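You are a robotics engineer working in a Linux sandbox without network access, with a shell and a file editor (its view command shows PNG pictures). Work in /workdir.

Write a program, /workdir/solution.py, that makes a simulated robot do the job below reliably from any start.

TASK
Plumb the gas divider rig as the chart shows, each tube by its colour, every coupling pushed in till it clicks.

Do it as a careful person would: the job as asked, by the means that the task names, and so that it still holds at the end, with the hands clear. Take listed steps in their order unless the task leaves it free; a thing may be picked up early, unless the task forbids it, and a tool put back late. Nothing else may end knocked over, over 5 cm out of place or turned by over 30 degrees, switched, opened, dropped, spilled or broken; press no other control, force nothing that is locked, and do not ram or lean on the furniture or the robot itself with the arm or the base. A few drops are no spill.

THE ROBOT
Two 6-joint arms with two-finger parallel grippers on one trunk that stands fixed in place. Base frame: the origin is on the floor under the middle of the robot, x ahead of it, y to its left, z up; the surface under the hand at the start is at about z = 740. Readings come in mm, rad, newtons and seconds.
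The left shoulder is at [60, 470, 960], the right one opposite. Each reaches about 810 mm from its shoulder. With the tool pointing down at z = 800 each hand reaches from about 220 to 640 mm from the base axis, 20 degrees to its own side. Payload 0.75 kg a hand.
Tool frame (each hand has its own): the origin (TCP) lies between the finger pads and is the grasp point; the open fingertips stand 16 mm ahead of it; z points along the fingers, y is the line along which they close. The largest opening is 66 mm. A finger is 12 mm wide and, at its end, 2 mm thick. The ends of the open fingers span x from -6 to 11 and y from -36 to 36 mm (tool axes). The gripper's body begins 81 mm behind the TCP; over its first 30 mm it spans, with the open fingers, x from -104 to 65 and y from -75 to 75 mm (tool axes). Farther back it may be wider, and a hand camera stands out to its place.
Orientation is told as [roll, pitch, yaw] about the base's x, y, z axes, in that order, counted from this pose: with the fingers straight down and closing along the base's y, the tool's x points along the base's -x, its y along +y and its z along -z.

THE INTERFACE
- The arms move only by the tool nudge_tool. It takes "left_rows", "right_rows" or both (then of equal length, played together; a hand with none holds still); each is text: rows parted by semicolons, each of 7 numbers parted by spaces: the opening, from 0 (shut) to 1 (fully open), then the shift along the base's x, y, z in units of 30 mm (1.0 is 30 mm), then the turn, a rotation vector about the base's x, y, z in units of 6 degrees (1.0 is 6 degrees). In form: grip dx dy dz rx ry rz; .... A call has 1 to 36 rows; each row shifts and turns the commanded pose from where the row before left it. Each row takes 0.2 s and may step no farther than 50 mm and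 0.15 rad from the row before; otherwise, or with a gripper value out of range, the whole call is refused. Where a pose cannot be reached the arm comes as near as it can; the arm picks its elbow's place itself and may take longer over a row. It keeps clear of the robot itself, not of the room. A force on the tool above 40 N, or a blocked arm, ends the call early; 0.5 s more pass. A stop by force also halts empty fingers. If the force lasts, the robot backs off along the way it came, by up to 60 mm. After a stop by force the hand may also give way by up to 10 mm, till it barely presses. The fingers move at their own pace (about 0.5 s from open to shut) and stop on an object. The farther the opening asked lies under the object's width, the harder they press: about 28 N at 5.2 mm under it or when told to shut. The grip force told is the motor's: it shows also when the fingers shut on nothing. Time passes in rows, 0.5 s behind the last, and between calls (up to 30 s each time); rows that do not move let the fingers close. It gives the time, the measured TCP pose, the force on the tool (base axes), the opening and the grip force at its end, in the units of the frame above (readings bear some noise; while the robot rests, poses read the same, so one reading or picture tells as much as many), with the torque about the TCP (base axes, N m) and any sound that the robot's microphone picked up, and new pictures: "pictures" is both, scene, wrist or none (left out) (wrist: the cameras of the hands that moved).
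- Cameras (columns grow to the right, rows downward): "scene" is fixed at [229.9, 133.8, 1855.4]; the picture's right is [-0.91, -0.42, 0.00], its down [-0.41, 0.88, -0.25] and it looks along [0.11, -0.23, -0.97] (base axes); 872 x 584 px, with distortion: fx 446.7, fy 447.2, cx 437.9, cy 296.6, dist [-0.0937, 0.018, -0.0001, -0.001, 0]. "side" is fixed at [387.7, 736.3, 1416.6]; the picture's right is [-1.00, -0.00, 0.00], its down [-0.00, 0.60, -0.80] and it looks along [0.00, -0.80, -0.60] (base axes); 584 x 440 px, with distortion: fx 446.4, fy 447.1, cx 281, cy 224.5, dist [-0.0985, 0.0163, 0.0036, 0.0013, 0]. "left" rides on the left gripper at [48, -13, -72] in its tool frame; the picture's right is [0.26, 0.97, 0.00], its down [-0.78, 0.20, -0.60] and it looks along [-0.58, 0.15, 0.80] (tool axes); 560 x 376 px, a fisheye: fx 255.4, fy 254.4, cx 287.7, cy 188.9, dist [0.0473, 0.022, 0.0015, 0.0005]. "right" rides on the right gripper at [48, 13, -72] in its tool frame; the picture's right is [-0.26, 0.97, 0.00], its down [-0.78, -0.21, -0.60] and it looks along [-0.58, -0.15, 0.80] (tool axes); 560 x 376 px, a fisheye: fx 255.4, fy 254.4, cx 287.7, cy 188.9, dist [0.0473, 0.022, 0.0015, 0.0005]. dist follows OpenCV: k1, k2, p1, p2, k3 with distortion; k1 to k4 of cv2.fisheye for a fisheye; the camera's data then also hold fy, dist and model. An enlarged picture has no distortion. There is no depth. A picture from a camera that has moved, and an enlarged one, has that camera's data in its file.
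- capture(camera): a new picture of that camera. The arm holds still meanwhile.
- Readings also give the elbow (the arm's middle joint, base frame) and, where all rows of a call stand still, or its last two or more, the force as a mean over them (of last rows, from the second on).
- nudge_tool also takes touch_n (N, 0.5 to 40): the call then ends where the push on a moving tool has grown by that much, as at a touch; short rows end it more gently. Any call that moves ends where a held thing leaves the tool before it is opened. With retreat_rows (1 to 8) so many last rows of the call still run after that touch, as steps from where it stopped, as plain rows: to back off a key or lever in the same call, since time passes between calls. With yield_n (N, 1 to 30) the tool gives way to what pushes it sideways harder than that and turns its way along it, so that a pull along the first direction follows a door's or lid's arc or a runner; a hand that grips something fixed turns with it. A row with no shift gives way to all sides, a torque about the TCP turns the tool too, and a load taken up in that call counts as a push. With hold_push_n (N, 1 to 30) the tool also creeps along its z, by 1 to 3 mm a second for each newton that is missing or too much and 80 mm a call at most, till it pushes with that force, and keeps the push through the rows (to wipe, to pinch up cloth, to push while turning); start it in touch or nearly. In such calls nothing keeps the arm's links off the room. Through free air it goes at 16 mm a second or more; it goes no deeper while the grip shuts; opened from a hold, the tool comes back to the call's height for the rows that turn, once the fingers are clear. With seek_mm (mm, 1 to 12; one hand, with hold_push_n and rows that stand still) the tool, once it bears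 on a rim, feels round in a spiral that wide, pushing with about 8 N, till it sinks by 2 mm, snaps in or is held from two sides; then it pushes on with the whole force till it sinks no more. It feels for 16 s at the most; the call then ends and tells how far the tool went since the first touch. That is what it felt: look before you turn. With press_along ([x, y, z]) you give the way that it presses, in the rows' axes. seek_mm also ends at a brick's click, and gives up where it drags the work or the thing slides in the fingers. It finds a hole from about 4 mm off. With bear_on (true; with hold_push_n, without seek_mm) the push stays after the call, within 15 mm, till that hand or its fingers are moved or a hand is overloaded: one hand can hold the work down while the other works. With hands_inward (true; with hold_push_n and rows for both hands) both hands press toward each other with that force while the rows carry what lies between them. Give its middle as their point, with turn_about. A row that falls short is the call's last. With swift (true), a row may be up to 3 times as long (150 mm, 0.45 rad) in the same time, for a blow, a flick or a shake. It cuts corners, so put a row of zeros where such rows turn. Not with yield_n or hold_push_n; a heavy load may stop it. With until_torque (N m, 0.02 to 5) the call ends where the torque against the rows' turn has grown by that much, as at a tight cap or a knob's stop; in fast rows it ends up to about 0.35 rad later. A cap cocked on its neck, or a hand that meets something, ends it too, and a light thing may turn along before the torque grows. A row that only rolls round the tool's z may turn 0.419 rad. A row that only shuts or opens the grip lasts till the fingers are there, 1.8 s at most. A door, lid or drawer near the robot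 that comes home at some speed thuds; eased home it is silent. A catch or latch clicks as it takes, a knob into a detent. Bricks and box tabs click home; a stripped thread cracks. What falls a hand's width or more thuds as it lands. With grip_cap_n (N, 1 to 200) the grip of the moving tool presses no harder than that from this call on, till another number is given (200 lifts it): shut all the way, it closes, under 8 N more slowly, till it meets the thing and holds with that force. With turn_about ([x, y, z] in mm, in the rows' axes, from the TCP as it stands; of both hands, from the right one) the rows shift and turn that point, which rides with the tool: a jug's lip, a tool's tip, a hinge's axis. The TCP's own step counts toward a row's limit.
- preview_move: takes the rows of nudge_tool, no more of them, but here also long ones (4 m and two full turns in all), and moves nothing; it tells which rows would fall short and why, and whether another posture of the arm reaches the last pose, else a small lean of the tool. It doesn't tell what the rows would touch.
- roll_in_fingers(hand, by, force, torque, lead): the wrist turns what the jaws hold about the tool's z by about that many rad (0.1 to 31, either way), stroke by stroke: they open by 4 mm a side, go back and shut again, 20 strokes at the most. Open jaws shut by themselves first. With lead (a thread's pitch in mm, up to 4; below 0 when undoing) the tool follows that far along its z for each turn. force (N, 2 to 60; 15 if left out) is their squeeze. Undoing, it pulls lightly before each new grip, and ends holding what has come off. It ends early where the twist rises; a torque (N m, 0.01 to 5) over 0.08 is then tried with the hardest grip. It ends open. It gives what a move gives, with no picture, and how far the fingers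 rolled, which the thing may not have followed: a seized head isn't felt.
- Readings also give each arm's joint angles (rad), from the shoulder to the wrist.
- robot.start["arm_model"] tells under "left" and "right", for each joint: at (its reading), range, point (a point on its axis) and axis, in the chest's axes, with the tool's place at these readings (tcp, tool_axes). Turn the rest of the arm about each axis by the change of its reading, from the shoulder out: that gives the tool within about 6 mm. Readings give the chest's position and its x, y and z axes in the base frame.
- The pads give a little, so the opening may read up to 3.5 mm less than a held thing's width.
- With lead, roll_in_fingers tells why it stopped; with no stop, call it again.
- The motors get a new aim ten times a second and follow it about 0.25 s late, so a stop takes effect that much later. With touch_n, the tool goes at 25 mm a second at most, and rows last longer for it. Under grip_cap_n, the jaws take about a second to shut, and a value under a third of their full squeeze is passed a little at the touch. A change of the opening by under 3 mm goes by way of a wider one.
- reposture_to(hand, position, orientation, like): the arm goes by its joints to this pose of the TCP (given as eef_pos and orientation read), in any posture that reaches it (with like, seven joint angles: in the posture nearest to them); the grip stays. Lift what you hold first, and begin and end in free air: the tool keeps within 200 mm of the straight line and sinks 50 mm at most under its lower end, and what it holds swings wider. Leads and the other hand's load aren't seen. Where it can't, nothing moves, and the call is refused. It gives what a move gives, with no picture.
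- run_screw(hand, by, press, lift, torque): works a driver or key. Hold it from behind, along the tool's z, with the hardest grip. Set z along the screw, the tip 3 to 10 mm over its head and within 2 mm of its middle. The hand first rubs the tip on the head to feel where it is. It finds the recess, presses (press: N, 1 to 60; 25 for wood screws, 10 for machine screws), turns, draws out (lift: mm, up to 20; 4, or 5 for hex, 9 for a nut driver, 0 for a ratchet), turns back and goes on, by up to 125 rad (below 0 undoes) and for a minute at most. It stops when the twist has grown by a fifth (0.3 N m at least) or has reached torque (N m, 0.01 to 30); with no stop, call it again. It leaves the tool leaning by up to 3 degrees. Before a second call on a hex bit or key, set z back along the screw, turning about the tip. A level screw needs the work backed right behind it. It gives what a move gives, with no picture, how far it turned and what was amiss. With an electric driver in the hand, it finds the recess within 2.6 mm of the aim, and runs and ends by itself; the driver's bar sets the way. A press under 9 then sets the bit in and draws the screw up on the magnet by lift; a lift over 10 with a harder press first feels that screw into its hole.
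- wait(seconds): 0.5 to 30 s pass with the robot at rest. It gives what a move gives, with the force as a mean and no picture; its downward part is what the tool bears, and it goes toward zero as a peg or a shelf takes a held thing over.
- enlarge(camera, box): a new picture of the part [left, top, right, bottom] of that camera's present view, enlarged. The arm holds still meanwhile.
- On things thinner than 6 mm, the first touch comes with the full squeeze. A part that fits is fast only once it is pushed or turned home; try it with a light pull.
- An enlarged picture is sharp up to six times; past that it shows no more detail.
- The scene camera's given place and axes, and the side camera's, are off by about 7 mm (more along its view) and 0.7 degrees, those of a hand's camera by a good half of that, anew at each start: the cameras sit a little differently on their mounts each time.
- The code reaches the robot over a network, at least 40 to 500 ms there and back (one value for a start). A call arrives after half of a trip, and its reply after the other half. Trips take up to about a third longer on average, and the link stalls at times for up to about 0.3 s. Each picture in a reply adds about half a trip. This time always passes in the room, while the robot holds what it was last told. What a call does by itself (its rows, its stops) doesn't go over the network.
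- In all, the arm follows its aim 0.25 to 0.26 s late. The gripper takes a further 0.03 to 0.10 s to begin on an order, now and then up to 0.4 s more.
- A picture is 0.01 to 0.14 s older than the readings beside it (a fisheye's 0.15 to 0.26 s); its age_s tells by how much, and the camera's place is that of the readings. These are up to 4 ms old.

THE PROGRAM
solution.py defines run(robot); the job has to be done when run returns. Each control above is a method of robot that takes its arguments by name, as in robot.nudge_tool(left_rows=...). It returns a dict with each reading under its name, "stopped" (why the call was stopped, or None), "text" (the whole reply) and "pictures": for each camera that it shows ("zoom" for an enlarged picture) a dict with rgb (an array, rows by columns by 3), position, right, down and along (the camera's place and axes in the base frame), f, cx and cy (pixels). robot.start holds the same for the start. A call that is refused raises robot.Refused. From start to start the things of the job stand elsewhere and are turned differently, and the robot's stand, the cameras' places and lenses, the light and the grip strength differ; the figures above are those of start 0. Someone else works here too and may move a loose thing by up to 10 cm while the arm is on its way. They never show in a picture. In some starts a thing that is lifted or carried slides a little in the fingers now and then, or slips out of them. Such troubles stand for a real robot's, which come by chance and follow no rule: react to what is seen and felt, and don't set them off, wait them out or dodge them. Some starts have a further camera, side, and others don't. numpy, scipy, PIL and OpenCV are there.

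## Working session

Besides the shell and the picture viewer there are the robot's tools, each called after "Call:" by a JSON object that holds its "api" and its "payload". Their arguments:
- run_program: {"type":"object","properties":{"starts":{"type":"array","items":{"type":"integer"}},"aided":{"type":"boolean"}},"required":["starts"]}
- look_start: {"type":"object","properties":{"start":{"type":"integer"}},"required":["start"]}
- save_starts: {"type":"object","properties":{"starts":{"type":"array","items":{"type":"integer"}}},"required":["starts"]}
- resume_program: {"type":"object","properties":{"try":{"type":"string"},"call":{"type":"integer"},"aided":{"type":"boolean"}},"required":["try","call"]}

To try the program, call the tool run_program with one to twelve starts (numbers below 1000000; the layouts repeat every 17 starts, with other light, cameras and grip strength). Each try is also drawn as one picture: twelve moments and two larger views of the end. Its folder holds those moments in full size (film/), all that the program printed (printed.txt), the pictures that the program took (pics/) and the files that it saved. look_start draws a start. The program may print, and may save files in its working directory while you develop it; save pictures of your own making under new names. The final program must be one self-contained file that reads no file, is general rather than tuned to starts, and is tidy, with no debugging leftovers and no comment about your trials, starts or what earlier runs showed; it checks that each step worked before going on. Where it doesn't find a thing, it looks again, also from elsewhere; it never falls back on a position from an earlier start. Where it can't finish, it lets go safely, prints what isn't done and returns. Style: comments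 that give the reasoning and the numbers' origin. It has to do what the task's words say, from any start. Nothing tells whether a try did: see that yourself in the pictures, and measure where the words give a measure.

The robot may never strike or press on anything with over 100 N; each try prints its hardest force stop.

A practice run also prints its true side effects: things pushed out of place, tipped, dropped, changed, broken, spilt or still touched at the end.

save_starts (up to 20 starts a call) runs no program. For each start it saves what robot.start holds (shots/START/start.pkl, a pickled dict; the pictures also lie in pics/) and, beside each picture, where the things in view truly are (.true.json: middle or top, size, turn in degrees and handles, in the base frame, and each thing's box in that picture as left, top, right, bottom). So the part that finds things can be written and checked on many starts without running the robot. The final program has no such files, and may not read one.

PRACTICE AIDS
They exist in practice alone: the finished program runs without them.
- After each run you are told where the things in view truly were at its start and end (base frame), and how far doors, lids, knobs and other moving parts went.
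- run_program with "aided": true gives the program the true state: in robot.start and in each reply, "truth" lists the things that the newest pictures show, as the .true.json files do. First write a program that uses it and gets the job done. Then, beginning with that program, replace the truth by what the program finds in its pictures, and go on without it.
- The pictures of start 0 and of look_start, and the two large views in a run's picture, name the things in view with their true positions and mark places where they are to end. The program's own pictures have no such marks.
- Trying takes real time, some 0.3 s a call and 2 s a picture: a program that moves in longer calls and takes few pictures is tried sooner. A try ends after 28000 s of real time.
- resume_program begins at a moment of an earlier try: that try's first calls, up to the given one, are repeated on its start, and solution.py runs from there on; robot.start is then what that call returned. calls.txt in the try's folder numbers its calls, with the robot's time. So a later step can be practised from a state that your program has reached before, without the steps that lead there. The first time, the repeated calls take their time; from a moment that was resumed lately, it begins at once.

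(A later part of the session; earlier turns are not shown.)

View /workdir/v/sc0.png

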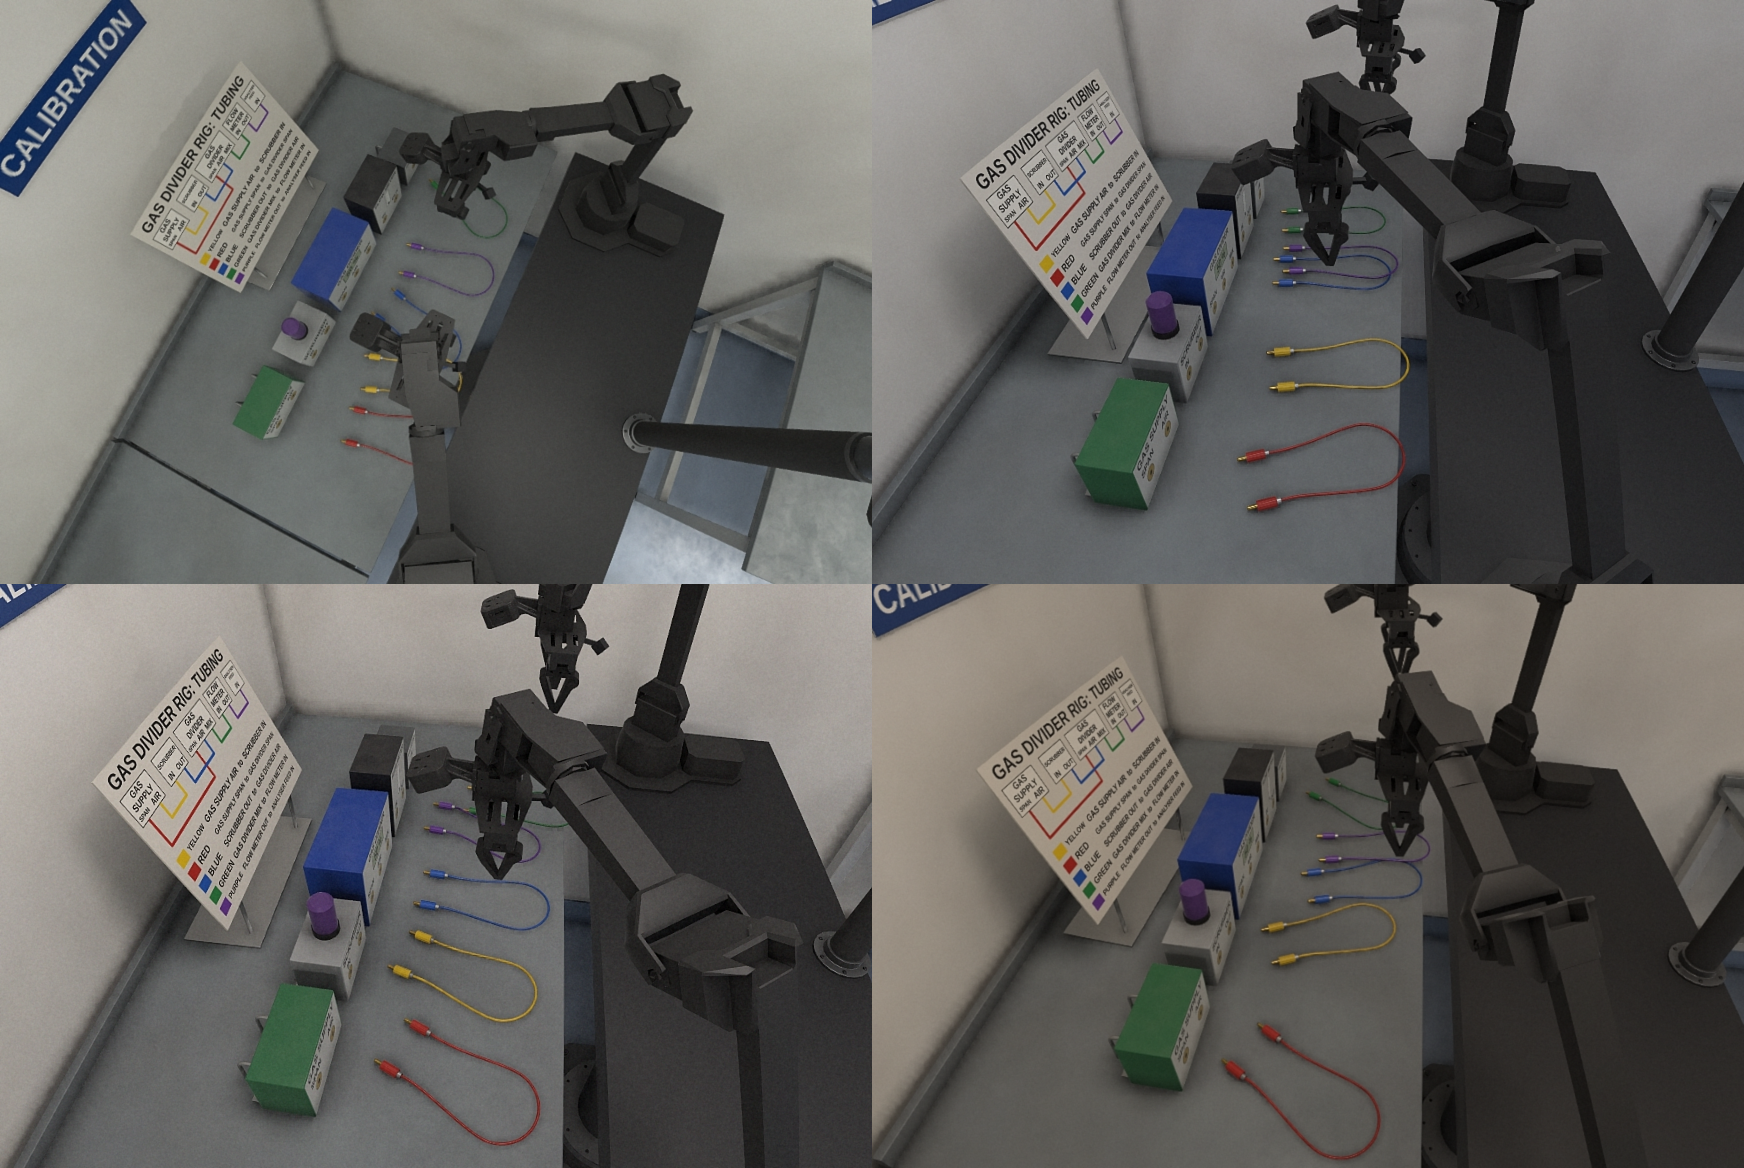

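View /workdir/v/sc1.png

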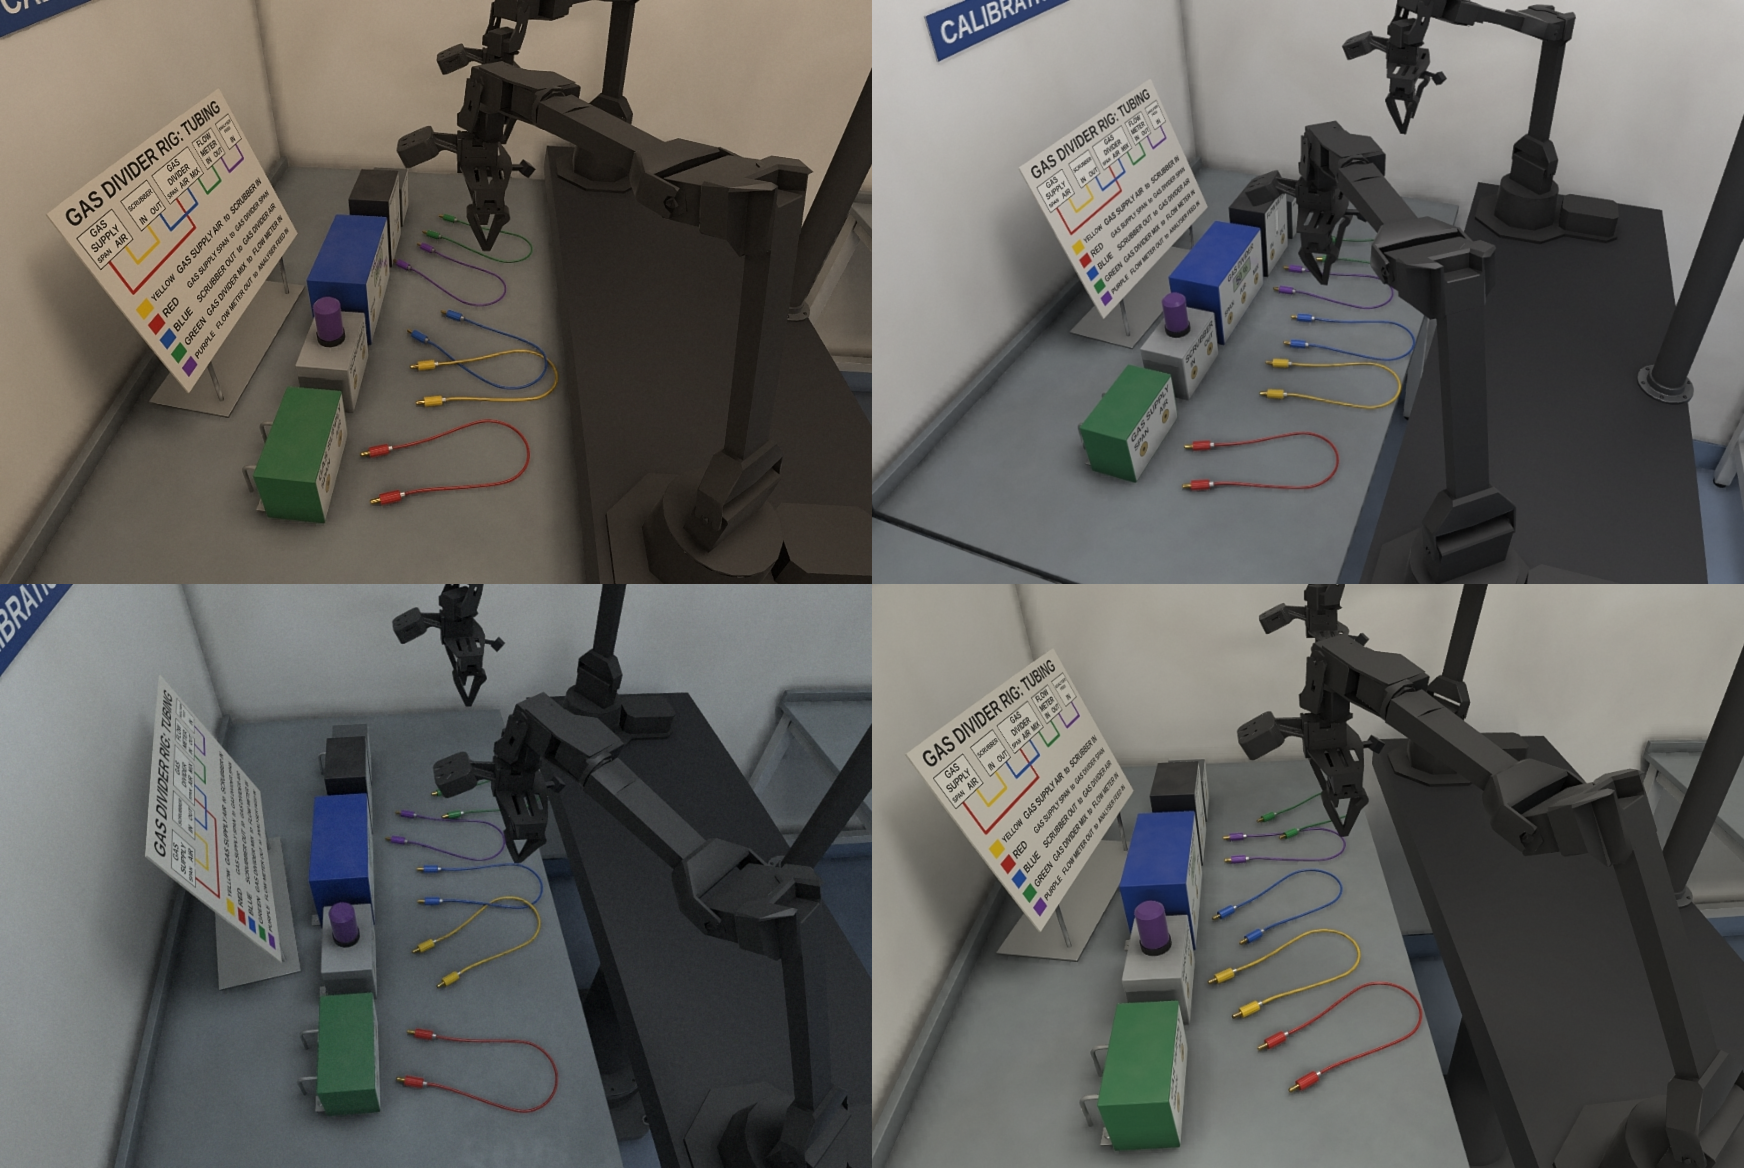

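View /workdir/v/sc2.png

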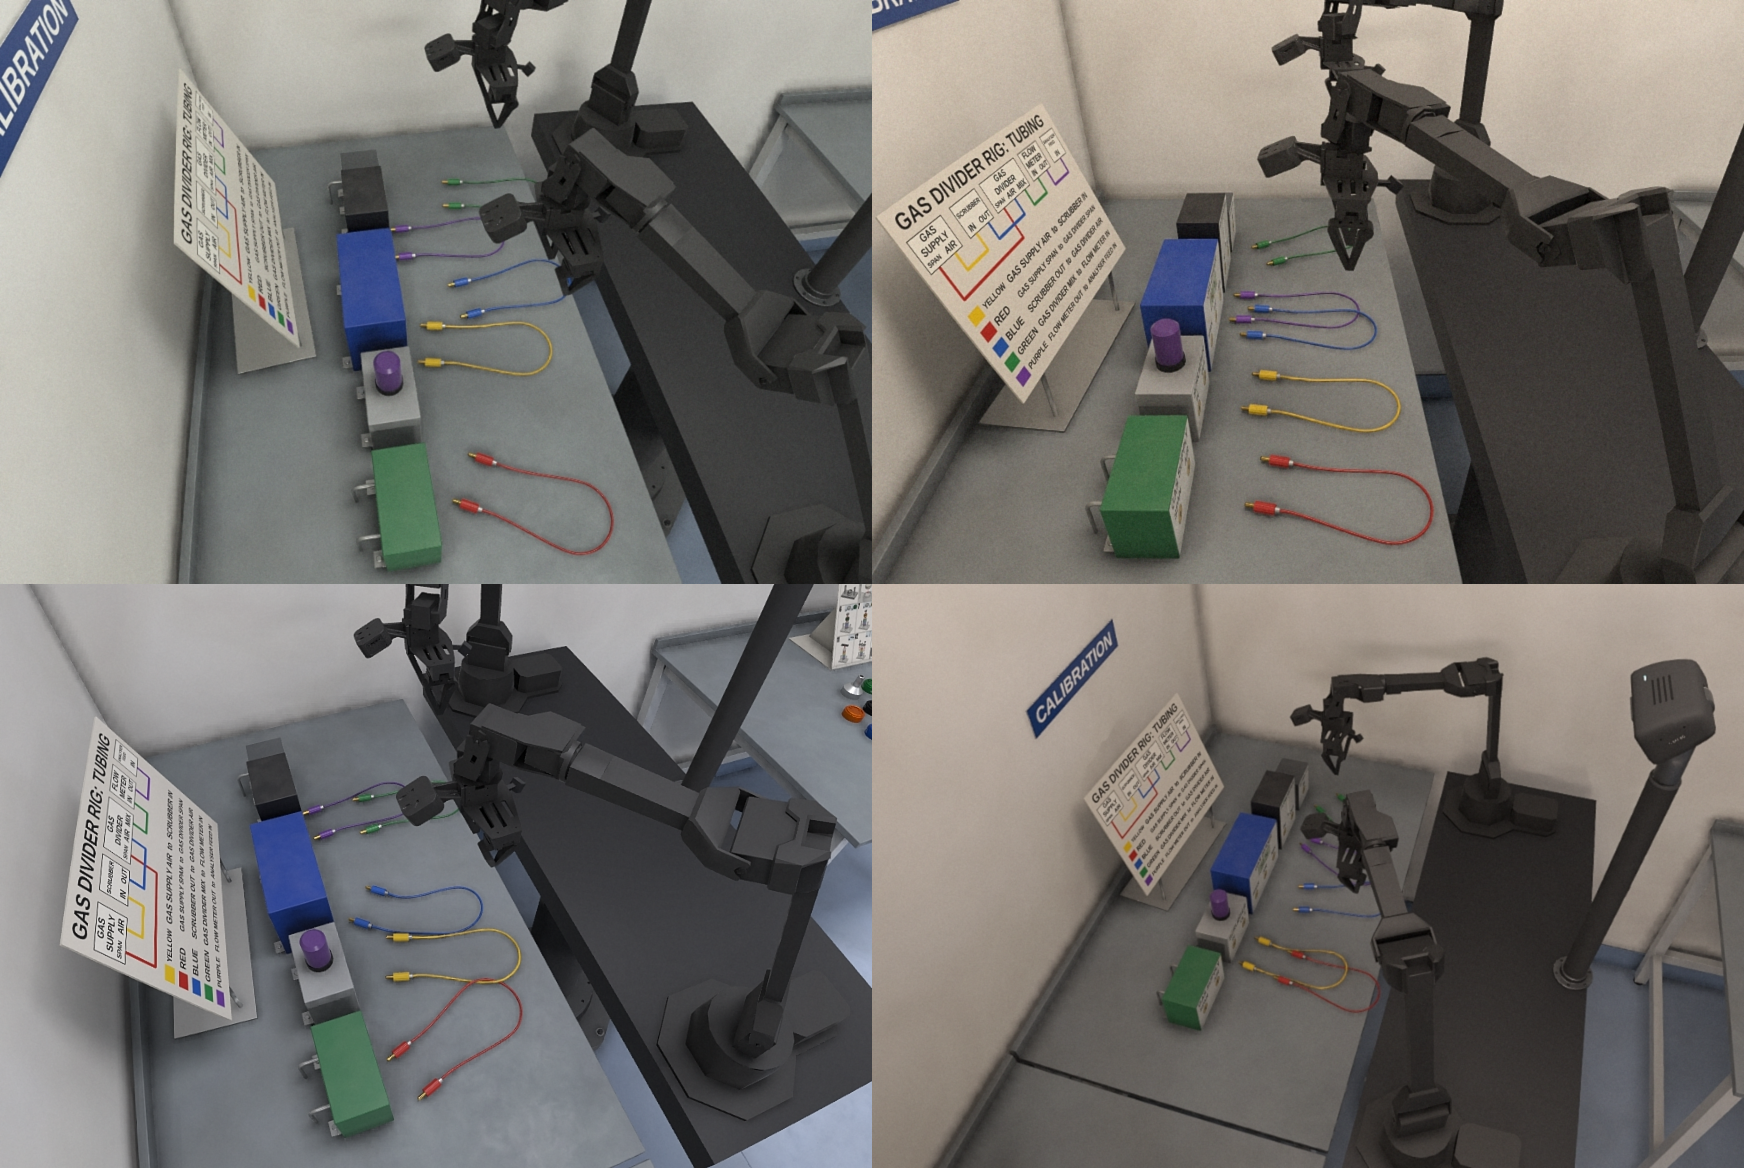

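View /workdir/v/sc3.png

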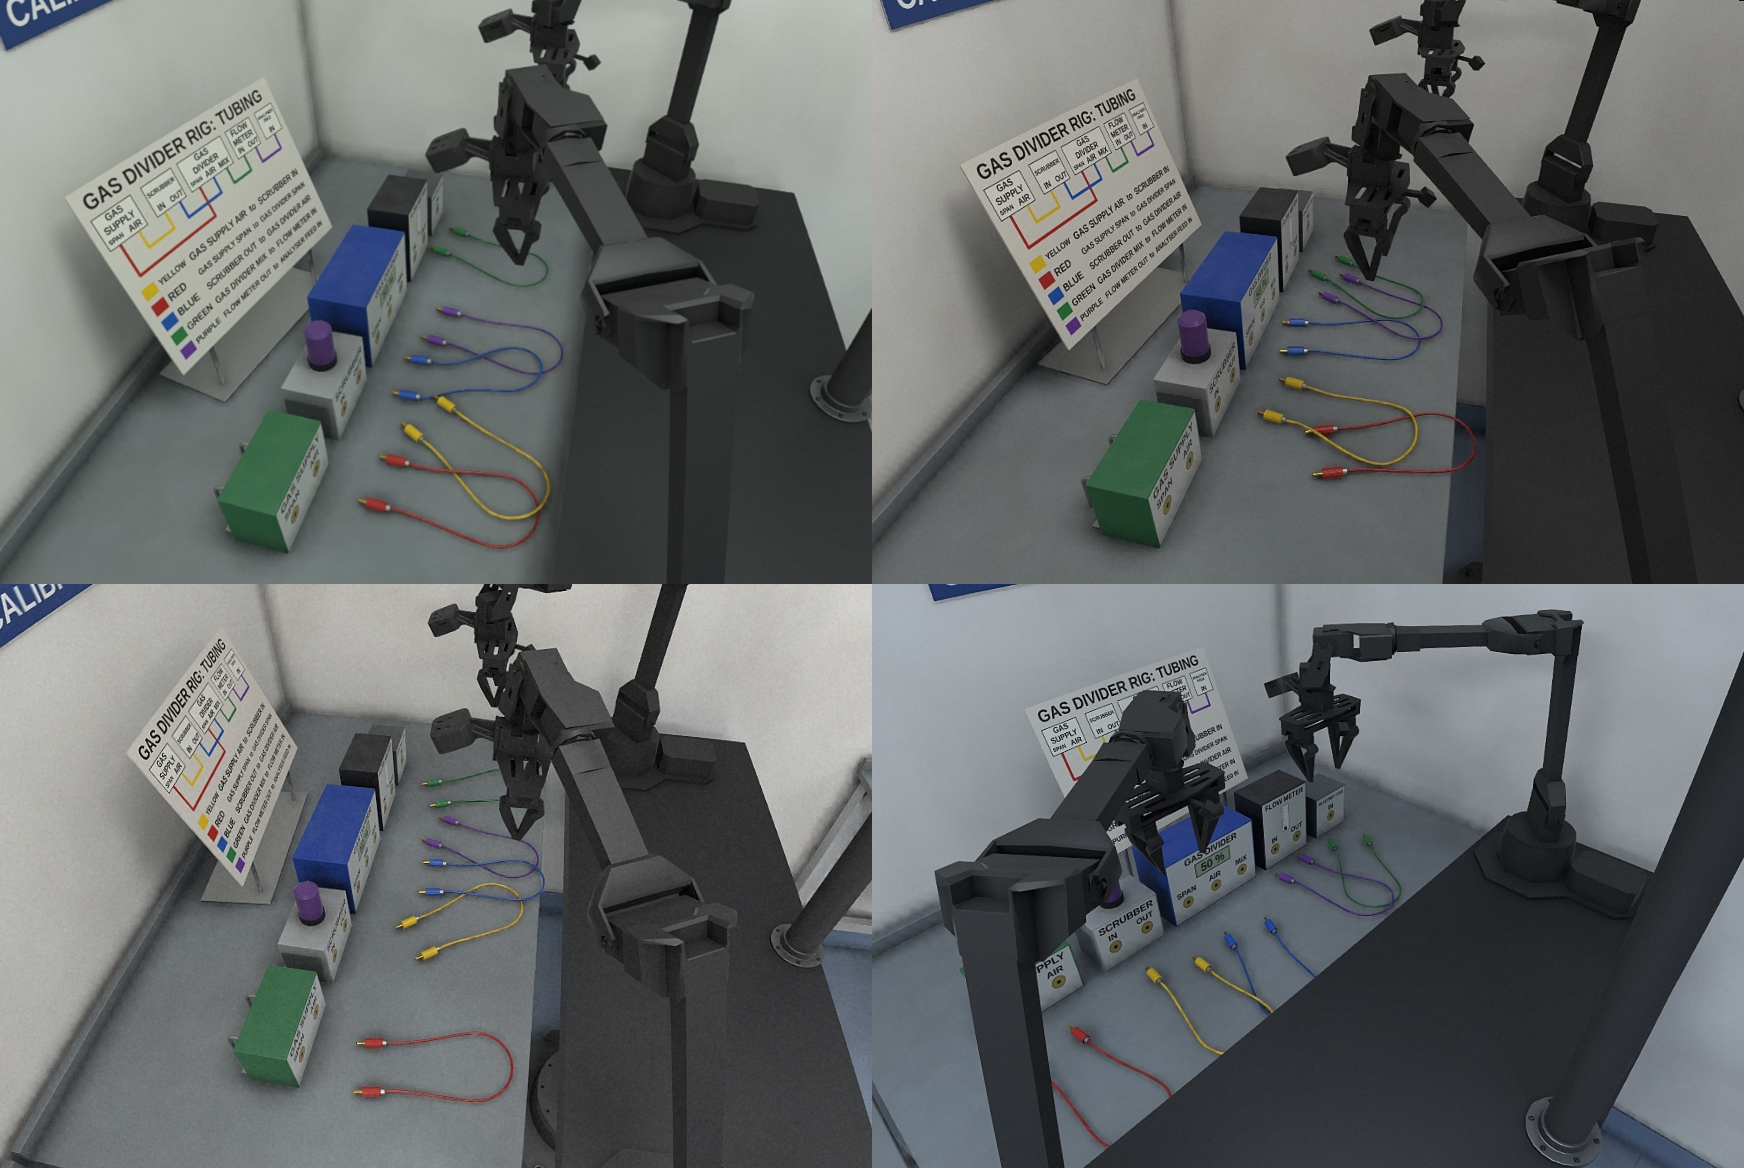

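```bash
cd /workdir; python3 -c "
import json,glob
for s in range(20):
    seen={}
    for f in glob.glob(f'shots/{s}/pics/*.true.json'):
        for t in json.load(open(f))['things']:
            seen[(t['name'],tuple(t.get('centre',t.get('top',[]))))]=t
    print(s,' '.join(f\"{k[0][:3]}({k[1][0]:.0f},{k[1][1]:.0f},{k[1][2]:.0f},{t['yaw']+90:.0f})\" for k,t in sorted(seen.items(),key=lambda a:-a[0][1][1]) if 'coupling' in k[0]), [k[0] for k in seen if 'coupling' not in k[0] and 'tube' not in k[0]])
"
cat > solution.py <<'E'
import numpy as np, pickle, os, sys
def run(robot):
    print(os.getcwd(), os.listdir('.'), sys.version)
    print([a for a in dir(robot) if not a.startswith('_')])
    print(robot.start.keys())
    print(robot.start.get('truth'))
    r=robot.enlarge(camera='scene', box=[130,180,500,440])
    print(r['text'], r.keys(), r['pictures'].keys())
    r=robot.enlarge(camera='scene', box=[260,250,400,345])
    r=robot.enlarge(camera='scene', box=[260,320,420,420])
    r=robot.enlarge(camera='scene', box=[360,30,560,210])
    print({k:v for k,v in r['pictures']['zoom'].items() if k!='rgb'}, r['pictures']['zoom']['rgb'].shape)
    r=robot.enlarge(camera='left', box=[200,100,400,250])
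    print({k:v for k,v in r['pictures']['zoom'].items() if k!='rgb'}, r['pictures']['zoom']['rgb'].shape)
E
```

```text
0 red(393,302,747,12) red(410,223,747,12) yel(407,167,747,21) yel(435,91,747,16) blu(467,-3,747,-12) blu(448,-81,747,-14) pur(450,-139,747,11) pur(465,-217,747,11) gre(492,-402,747,-24) gre(459,-476,747,-24) []
1 red(403,289,747,23) red(434,216,747,23) yel(411,78,747,14) yel(431,1,747,14) blu(457,-188,747,8) pur(443,-229,747,11) blu(469,-267,747,8) pur(455,-308,747,10) gre(470,-377,747,12) gre(486,-455,747,12) []
2 red(477,234,747,-24) red(445,161,747,-24) yel(490,63,747,-17) yel(467,-13,747,-17) blu(470,-85,747,-4) blu(464,-165,747,-4) pur(484,-289,747,-6) gre(410,-359,747,-1) pur(476,-369,747,-6) gre(409,-439,747,-1) []
3 red(497,225,747,-30) red(457,156,747,-30) yel(459,11,747,25) yel(493,-61,747,25) blu(419,-146,747,20) blu(445,-222,747,18) pur(414,-268,747,14) pur(430,-347,747,10) gre(482,-500,747,-30) gre(442,-570,747,-30) []
4 red(435,376,747,21) red(464,301,747,21) yel(394,197,747,14) yel(413,120,747,14) blu(433,48,747,-32) blu(375,-16,747,-22) pur(492,-166,747,-32) pur(450,-234,747,-32) gre(442,-287,747,-22) gre(411,-361,747,-22) []
5 red(467,347,747,23) red(499,273,747,23) yel(426,124,747,13) yel(444,46,747,13) blu(432,-15,747,10) blu(445,-94,747,10) pur(511,-171,747,4) pur(517,-250,747,4) gre(460,-308,747,16) gre(483,-385,747,16) []
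6 red(514,279,747,-15) red(493,202,747,-15) yel(439,106,747,29) yel(476,35,747,25) blu(457,-67,747,-3) blu(453,-148,747,-5) pur(514,-234,747,-17) gre(389,-298,747,10) pur(490,-310,747,-18) gre(406,-374,747,12) []
7 red(406,243,747,29) red(445,173,747,29) yel(480,114,747,28) yel(518,43,747,28) blu(471,-44,747,36) blu(518,-108,747,36) pur(498,-268,747,3) pur(503,-347,747,3) gre(391,-349,747,33) gre(436,-417,747,34) []
8 red(510,245,747,-29) red(471,175,747,-29) yel(524,-18,747,-12) yel(507,-97,747,-12) blu(428,-111,747,7) blu(438,-191,747,7) pur(538,-278,747,-2) pur(536,-358,747,-2) gre(409,-411,747,-9) gre(396,-490,747,-9) []
9 red(464,249,747,-13) red(446,171,747,-13) yel(482,69,747,-9) yel(469,-10,747,-9) blu(498,-117,747,-6) pur(521,-164,747,-1) blu(489,-197,747,-6) pur(520,-244,747,-1) gre(462,-370,747,28) gre(499,-441,747,28) []
10 red(496,345,747,20) red(523,270,747,20) yel(481,141,747,-16) yel(457,64,747,-19) blu(516,8,747,-40) blu(465,-53,747,-40) gre(433,-212,747,4) pur(530,-233,747,7) gre(423,-310,747,-7) pur(538,-312,747,6) []
11 red(428,142,747,-6) yel(521,127,747,-9) red(420,63,747,-6) yel(509,48,747,-9) blu(446,-72,747,15) blu(456,-150,747,16) pur(501,-280,747,-34) pur(485,-316,747,-9) gre(505,-436,747,-36) gre(458,-501,747,-36) []
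12 red(425,273,747,-2) red(421,196,747,-2) yel(409,140,747,-30) yel(374,73,747,-28) blu(439,72,747,2) blu(442,-8,747,2) pur(427,-61,747,-6) pur(420,-140,747,-6) gre(482,-318,747,-17) gre(459,-394,747,-17) []
13 red(382,159,747,21) red(411,84,747,21) yel(490,72,747,-9) yel(478,-7,747,-9) blu(497,-85,747,13) blu(514,-163,747,12) pur(472,-257,747,-25) gre(510,-330,747,-30) pur(445,-332,747,-24) gre(469,-399,747,-30) []
14 red(455,309,747,11) red(470,230,747,11) yel(412,47,747,38) yel(461,-16,747,38) blu(430,-99,747,9) blu(436,-178,747,3) pur(451,-236,747,-18) pur(427,-312,747,-18) gre(454,-361,747,24) gre(487,-434,747,24) []
15 red(414,363,747,7) red(424,283,747,7) yel(440,129,747,-5) yel(398,56,747,-1) blu(406,-16,747,-20) blu(380,-93,747,-21) pur(460,-215,747,9) pur(474,-291,747,3) gre(466,-372,747,-35) gre(420,-438,747,-34) ['tubing chart']
16 red(421,336,747,-24) red(389,263,747,-24) yel(468,131,747,-8) yel(456,52,747,-8) blu(423,-137,747,10) pur(436,-181,747,5) blu(437,-216,747,9) pur(438,-261,747,3) gre(445,-377,747,-15) gre(424,-454,747,-15) ['tubing chart']
17 red(393,302,747,12) red(410,223,747,12) yel(407,167,747,21) yel(435,91,747,16) blu(467,-3,747,-12) blu(448,-81,747,-14) pur(450,-139,747,11) pur(465,-217,747,11) gre(492,-402,747,-24) gre(459,-476,747,-24) []
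18 red(403,289,747,23) red(434,215,747,23) yel(411,78,747,14) yel(431,1,747,14) blu(457,-188,747,8) pur(442,-229,747,11) blu(469,-267,747,8) pur(455,-308,747,10) gre(470,-377,747,12) gre(486,-455,747,12) ['tubing chart']
19 red(477,234,747,-24) red(445,161,747,-24) yel(490,63,747,-17) yel(467,-13,747,-17) blu(470,-85,747,-4) blu(464,-165,747,-4) pur(484,-289,747,-6) gre(410,-359,747,-1) pur(476,-369,747,-6) gre(409,-439,747,-1) []
```

Call:
{"api": "run_program", "payload": {"starts": [15], "aided": true}}

```text
start 15: the program ran to its end; ended at 1 s after 5 calls; force stops 0; side effects: none; picture: runs/003_start15/film.png
truly, at the start (base frame, mm): yellow tube middle [287.0, 104.0, 744.0]; yellow coupling middle [440.0, 129.0, 747.0], turned -95.0 degrees; yellow coupling middle [398.0, 56.0, 747.0], turned -91.0 degrees; red tube middle [286.0, 307.0, 743.0]; red coupling middle [414.0, 363.0, 747.0], turned -83.0 degrees; red coupling middle [424.0, 283.0, 747.0], turned -83.0 degrees; blue tube middle [267.0, -10.0, 744.0]; blue coupling middle [406.0, -16.0, 747.0], turned -110.0 degrees; blue coupling middle [380.0, -93.0, 747.0], turned -111.0 degrees; green tube middle [333.0, -329.0, 743.0]; green coupling middle [466.0, -372.0, 747.0], turned -125.0 degrees; green coupling middle [420.0, -438.0, 747.0], turned -124.0 degrees; purple tube middle [334.0, -273.0, 745.0]; purple coupling middle [460.0, -215.0, 747.0], turned -81.0 degrees; purple coupling middle [474.0, -291.0, 747.0], turned -87.0 degrees; tubing chart middle [733.0, -129.0, 931.0], turned -85.0 degrees
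truly, at the end (base frame, mm): yellow tube middle [287.0, 104.0, 744.0]; yellow coupling middle [440.0, 129.0, 747.0], turned -95.0 degrees; yellow coupling middle [398.0, 56.0, 747.0], turned -91.0 degrees; red tube middle [286.0, 307.0, 743.0]; red coupling middle [414.0, 363.0, 747.0], turned -83.0 degrees; red coupling middle [424.0, 283.0, 747.0], turned -83.0 degrees; blue tube middle [267.0, -10.0, 744.0]; blue coupling middle [406.0, -16.0, 747.0], turned -110.0 degrees; blue coupling middle [380.0, -93.0, 747.0], turned -111.0 degrees; green tube middle [333.0, -329.0, 743.0]; green coupling middle [466.0, -372.0, 747.0], turned -125.0 degrees; green coupling middle [420.0, -438.0, 747.0], turned -124.0 degrees; purple tube middle [334.0, -273.0, 745.0]; purple coupling middle [460.0, -215.0, 747.0], turned -81.0 degrees; purple coupling middle [474.0, -291.0, 747.0], turned -87.0 degrees; tubing chart middle [733.0, -129.0, 931.0], turned -85.0 degrees
coupling', 'centre': [414.0, 363.0, 747.0], 'size': [14.0, 14.0, 48.0], 'yaw': -83.0, 'tilt': 90, 'foot_top_z': [740.0, 754.0]}, {'name': 'red coupling', 'centre': [424.0, 283.0, 747.0], 'size': [14.0, 14.0, 48.0], 'yaw': -83.0, 'tilt': 90, 'foot_top_z': [740.0, 754.0]}, {'name': 'blue tube', 'centre': [267.0, -10.0, 744.0], 'corners': [[187.0, -24.0, 743.0], [358.0, -84.0, 747.0], [383.0, -8.0, 747.0], [212.0, 50.0, 747.0]], 'top_z': 747.0}, {'name': 'blue coupling', 'centre': [406.0, -16.0, 747.0], 'size': [14.0, 14.0, 48.0], 'yaw': -110.0, 'tilt': 90, 'foot_top_z': [740.0, 754.0]}, {'name': 'blue coupling', 'centre': [380.0, -93.0, 747.0], 'size': [14.0, 14.0, 48.0], 'yaw': -111.0, 'tilt': 90, 'foot_top_z': [740.0, 754.0]}, {'name': 'green tube', 'centre': [333.0, -329.0, 743.0], 'corners': [[252.0, -320.0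, 742.0], [400.0, -424.0, 747.0], [446.0, -359.0, 747.0], [296.0, -256.0, 742.0]], 'top_z': 747.0}, {'name': 'green coupling', 'centre': [466.0, -372.0, 747.0], 'size': [14.0, 14.0, 48.0], 'yaw': -125.0, 'tilt': 90, 'foot_top_z': [740.0, 754.0]}, {'name': 'green coupling', 'centre': [420.0, -438.0, 747.0], 'size': [14.0, 14.0, 48.0], 'yaw': -124.0, 'tilt': 90, 'foot_top_z': [740.0, 754.0]}, {'name': 'purple tube', 'centre': [334.0, -273.0, 745.0], 'corners': [[255.0, -253.0, 743.0], [271.0, -325.0, 746.0], [450.0, -293.0, 747.0], [436.0, -218.0, 747.0]], 'top_z': 747.0}, {'name': 'purple coupling', 'centre': [460.0, -215.0, 747.0], 'size': [14.0, 14.0, 48.0], 'yaw': -81.0, 'tilt': 90, 'foot_top_z': [740.0, 754.0]}, {'name': 'purple coupling', 'centre': [474.0, -291.0, 747.0], 'size': [14.0, 14.0, 48.0], 'yaw': -87.0, 'tilt': 90, 'foot_top_z': [740.0, 754.0]}, {'name': 'tubing chart', 'centre': [733.0, -129.0, 931.0], 'size': [420.0, 143.0, 383.0], 'yaw': -85.0, 'tilt': 0, 'foot_top_z': [740.0, 1123.0]}]
2.18 times; it has an f, cx and cy of its own dict_keys(['stopped', 'text', '2.18 times; it has an f, cx and cy of its own', 'truth', 'pictures']) dict_keys(['zoom'])
{'position': array([-218. ,  458.8, 1482.9]), 'right': array([-0.7421, -0.6703,  0.    ]), 'down': array([-0.4162,  0.4607, -0.7839]), 'along': array([ 0.5255, -0.5817, -0.6209]), 'f': 1841.1, 'cx': 364.0, 'cy': 855.4, 'age_s': 0.088} (583, 872, 3)
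{'position': array([ 291.2,   90. , 1106.6]), 'right': array([-0.2557,  0.9667,  0.0146]), 'down': array([0.7807, 0.1976, 0.5927]), 'along': array([ 0.5701,  0.1629, -0.8052]), 'f': 657.6, 'cx': 242.2, 'cy': 321.0, 'age_s': 0.225} (560, 560, 3)
```

```bash
cd /workdir; ls -R runs/003_start15; head -c 1500 runs/003_start15/printed.txt; echo; cat runs/003_start15/calls.txt
```

```text
runs/003_start15:
calls.txt
film
film.png
pics
printed.txt
solution.py

runs/003_start15/film:
00_0s.png
01_0s.png
02_0s.png
03_0s.png
04_0s.png
05_0s.png
06_1s.png
07_1s.png
08_1s.png
09_1s.png
10_1s.png
11_1s.png

runs/003_start15/pics:
000_left.json
000_left.png
000_right.json
000_right.png
000_scene.json
000_scene.png
000_side.json
000_side.png
001_zoom.json
001_zoom.png
002_zoom.json
002_zoom.png
003_zoom.json
003_zoom.png
004_zoom.json
004_zoom.png
005_zoom.json
005_zoom.png
/workdir/runs/003_start15 ['.link', 'solution.py', 'printed.txt', 'pics'] 3.13.15 (main, Aug  5 2026, 12:25:43) [GCC 15.3.0]
['Refused', 'start']
dict_keys(['stopped', 'text', 'time', 'left_eef_pos', 'left_orientation', 'left_ft_force', 'left_moment', 'left_opening', 'left_grasp_force', 'left_joint angles', 'left_elbow', 'right_eef_pos', 'right_orientation', 'right_ft_force', 'right_moment', 'right_opening', 'right_grasp_force', 'right_joint angles', 'right_elbow', 'chest position', 'chest axes', 'truth', 'pictures', 'arm_model'])
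[{'name': 'yellow tube', 'centre': [287.0, 104.0, 744.0], 'corners': [[209.0, 66.0, 742.0], [374.0, 56.0, 747.0], [416.0, 131.0, 747.0], [230.0, 150.0, 742.0]], 'top_z': 747.0}, {'name': 'yellow coupling', 'centre': [440.0, 129.0, 747.0], 'size': [14.0, 14.0, 48.0], 'yaw': -95.0, 'tilt': 90, 'foot_top_z': [740.0, 754.0]}, {'name': 'yellow coupling', 'centre': [398.0, 56.0, 747.0], 'size': [14.0, 14.0, 48.0], 'yaw': -91.0, 'tilt': 90, 'foot_top_z': [740.0, 754.0]}, {'name': 'red tube', 'centre': [286.0, 307.0, 743.0], 'corners': [[211.0, 337.0, 742.0], [220.0, 259.0, 742.0], [400.0, 280.0, 747.0], [391.0, 360.0, 747.0]], 'top_z': 747.0}, {'name': 'red coupling', 'centre': [414.0, 363.0, 747.0], 'size': [14.0, 14.0, 48.0], 'yaw': -83.0, 'tilt': 90, 'foot_top_z': [740.0, 754.0]}, {'name': 'red coupling', 'centre': [424.0, 283.0, 747.0], 'size': [14.0, 14.0, 48.0], 'yaw': -83.0, 'tilt': 90, 'foot_top_z': [740.0, 754.0]}, {'name': 'blue tube', 'centre': 
1 0.1 s enlarge
2 0.3 s enlarge
3 0.5 s enlarge
4 0.7 s enlarge
5 0.9 s enlarge
```

```bash
cd /workdir; cat > mont.py <<'E'
import sys,cv2,numpy as np
def mont(ims,cols,w=None):
    if w: ims=[cv2.resize(i,(w,int(i.shape[0]*w/i.shape[1])),interpolation=cv2.INTER_AREA if w<i.shape[1] else cv2.INTER_CUBIC) for i in ims]
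    H=max(i.shape[0] for i in ims);W=max(i.shape[1] for i in ims)
    rows=(len(ims)+cols-1)//cols
    o=np.zeros((rows*H,cols*W,3),np.uint8)
    for k,i in enumerate(ims): o[k//cols*H:k//cols*H+i.shape[0],k%cols*W:k%cols*W+i.shape[1]]=i
    return o
if __name__=='__main__':
    out,cols,w=sys.argv[1],int(sys.argv[2]),int(sys.argv[3])
    ims=[]
    for f in sys.argv[4:]:
        i=cv2.imread(f); cv2.putText(i,f.split('/')[-1][:-4],(4,16),0,0.55,(0,255,255),1); ims.append(i)
    cv2.imwrite(out,mont(ims,cols,w))
E
python3 mont.py v/a.png 2 800 runs/003_start15/pics/00[1245]_zoom.png
```

```text
(no output)
```

View /workdir/v/a.png

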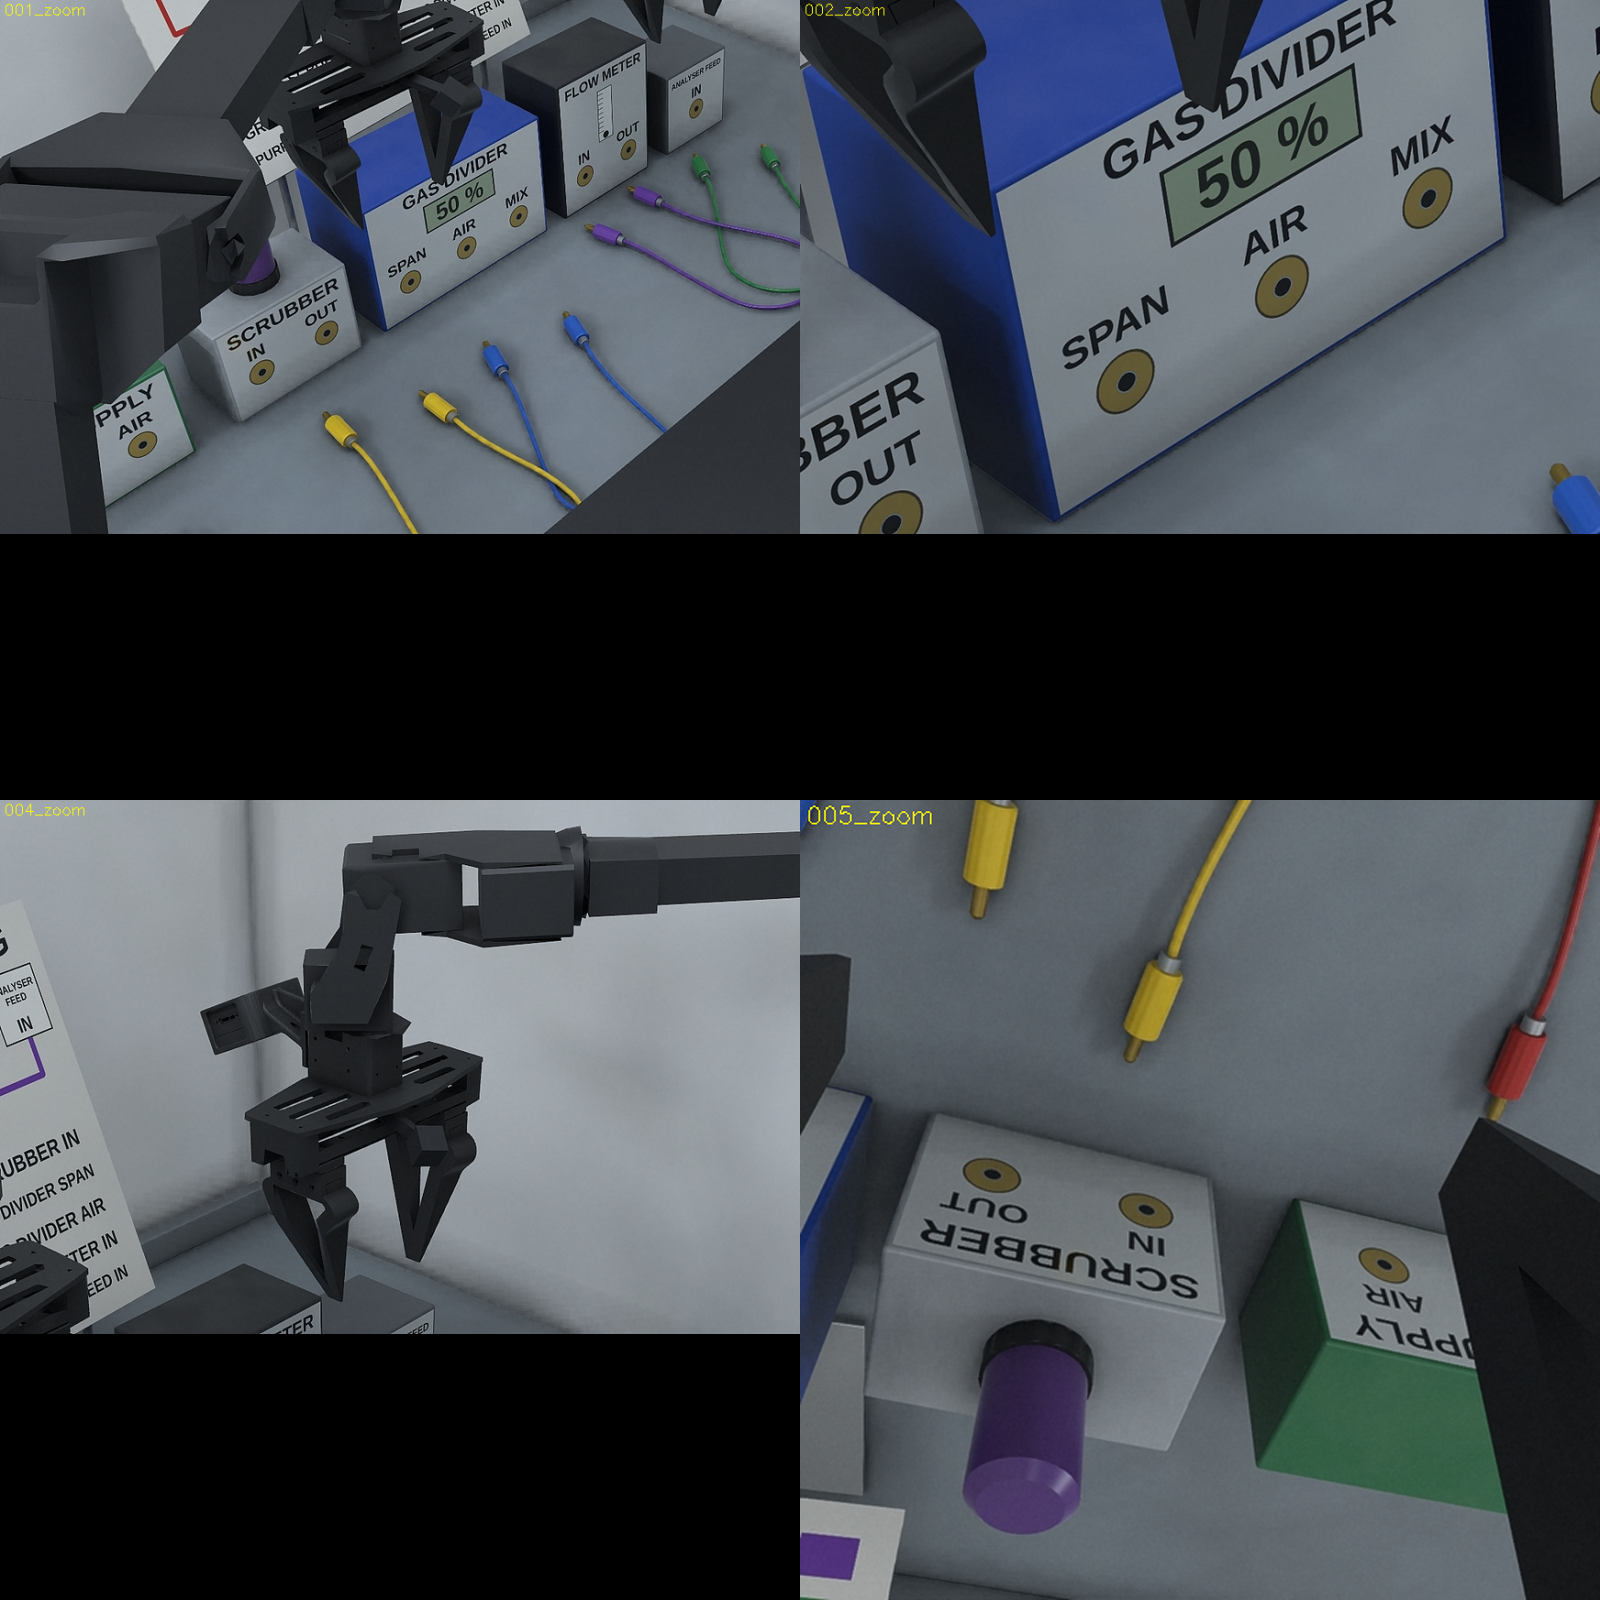

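```bash
cd /workdir; cat > dev.py <<'E'
import numpy as np, pickle
from scipy.spatial.transform import Rotation as Rot
R0=np.diag([-1.,1,-1])
class Log:
    """wraps robot, logs every reply (without rgb)"""
    def __init__(s,robot):
        s._r=robot; s.start=robot.start; s.Refused=robot.Refused; s.n=0
        s._f=open('log.pkl','wb'); s._put('start',{},robot.start)
    def _put(s,name,kw,r):
        q=dict(r); q['pictures']={c:{k:v for k,v in p.items() if k!='rgb'} for c,p in r.get('pictures',{}).items()}
        pickle.dump((s.n,name,kw,q),s._f); s._f.flush()
    def __getattr__(s,name):
        f=getattr(s._r,name)
        def g(**kw):
            s.n+=1
            r=f(**kw); s._put(name,kw,r); return r
        return g
def load(run):
    out=[]
    with open(run+'/log.pkl','rb') as f:
        while True:
            try: out.append(pickle.load(f))
            except EOFError: break
    return out
def pose(r,h):
    return np.array(r[h+'_eef_pos']), Rot.from_euler('xyz',r[h+'_orientation']).as_matrix()@R0
def toolR(yaw,tilt,roll=0):
    return Rot.from_euler('z',yaw,degrees=True).as_matrix()@Rot.from_euler('x',roll,degrees=True).as_matrix()@Rot.from_euler('y',-tilt,degrees=True).as_matrix()@R0
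class Arm:
    def __init__(s,robot,h):
        s.r=robot;s.h=h;s.p,s.R=pose(robot.start,h);s.g=1.
    def go(s,p,R=None,g=None,still=1,step=35,**kw):
        p=np.array(p,float); R=s.R if R is None else R
        if g is not None:s.g=g
        d=p-s.p; w=Rot.from_matrix(R@s.R.T).as_rotvec()
        n=int(max(1,np.ceil(np.linalg.norm(d)/step),np.ceil(np.linalg.norm(w)/.12)))
        row=lambda d,w:' '.join('%.5f'%x for x in [s.g,*(d/30),*(np.degrees(w)/6)])
        rows=[row(d/n,w/n)]*n+[row(d*0,w*0)]*still
        r=s.r.nudge_tool(**{s.h+'_rows':';'.join(rows)},**kw)
        s.p,s.R=p,R
        mp,mR=pose(r,s.h)
        print(s.r.n,s.h,'cmd',p.round(1),'err',(mp-p).round(1),np.degrees(Rot.from_matrix(mR@R.T).as_rotvec()).round(2),'F',r[s.h+'_ft_force'],'op',r[s.h+'_opening'],r['stopped'],'t',r['time'])
        s.last=r
        return r
E
cat > solution.py <<'E'
import sys; sys.path.insert(0,'/workdir')
from dev import *
def run(robot):
    robot=Log(robot)
    L=Arm(robot,'left');Rr=Arm(robot,'right')
    r=Rr.go([380,-300,900],toolR(0,30),pictures='wrist',still=2)
    print(r['text'])
    r=L.go([380,180,900],toolR(0,30),pictures='both',still=2)
    for i in range(3): L.go(L.p)
    r=L.go([470,150,800],toolR(0,30),pictures='both',still=2,g=.4)
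    robot.enlarge(camera='left',box=[180,60,380,260])
    for ax in range(3):
        for sg in (1,-1):
            for i in range(8):
                d=np.zeros(3);d[ax]=sg*1.
                L.go(L.p+d)
    r=L.go(L.p,g=0,pictures='wrist',still=3)
    robot.enlarge(camera='left',box=[220,80,380,240])
    print(robot.preview_move(left_rows='1 3 -5 0 0 0 0')['text'])
    print(robot.preview_move(left_rows='1 1 -1 0 0 0 0'))
E
```

```text
(no output)
```

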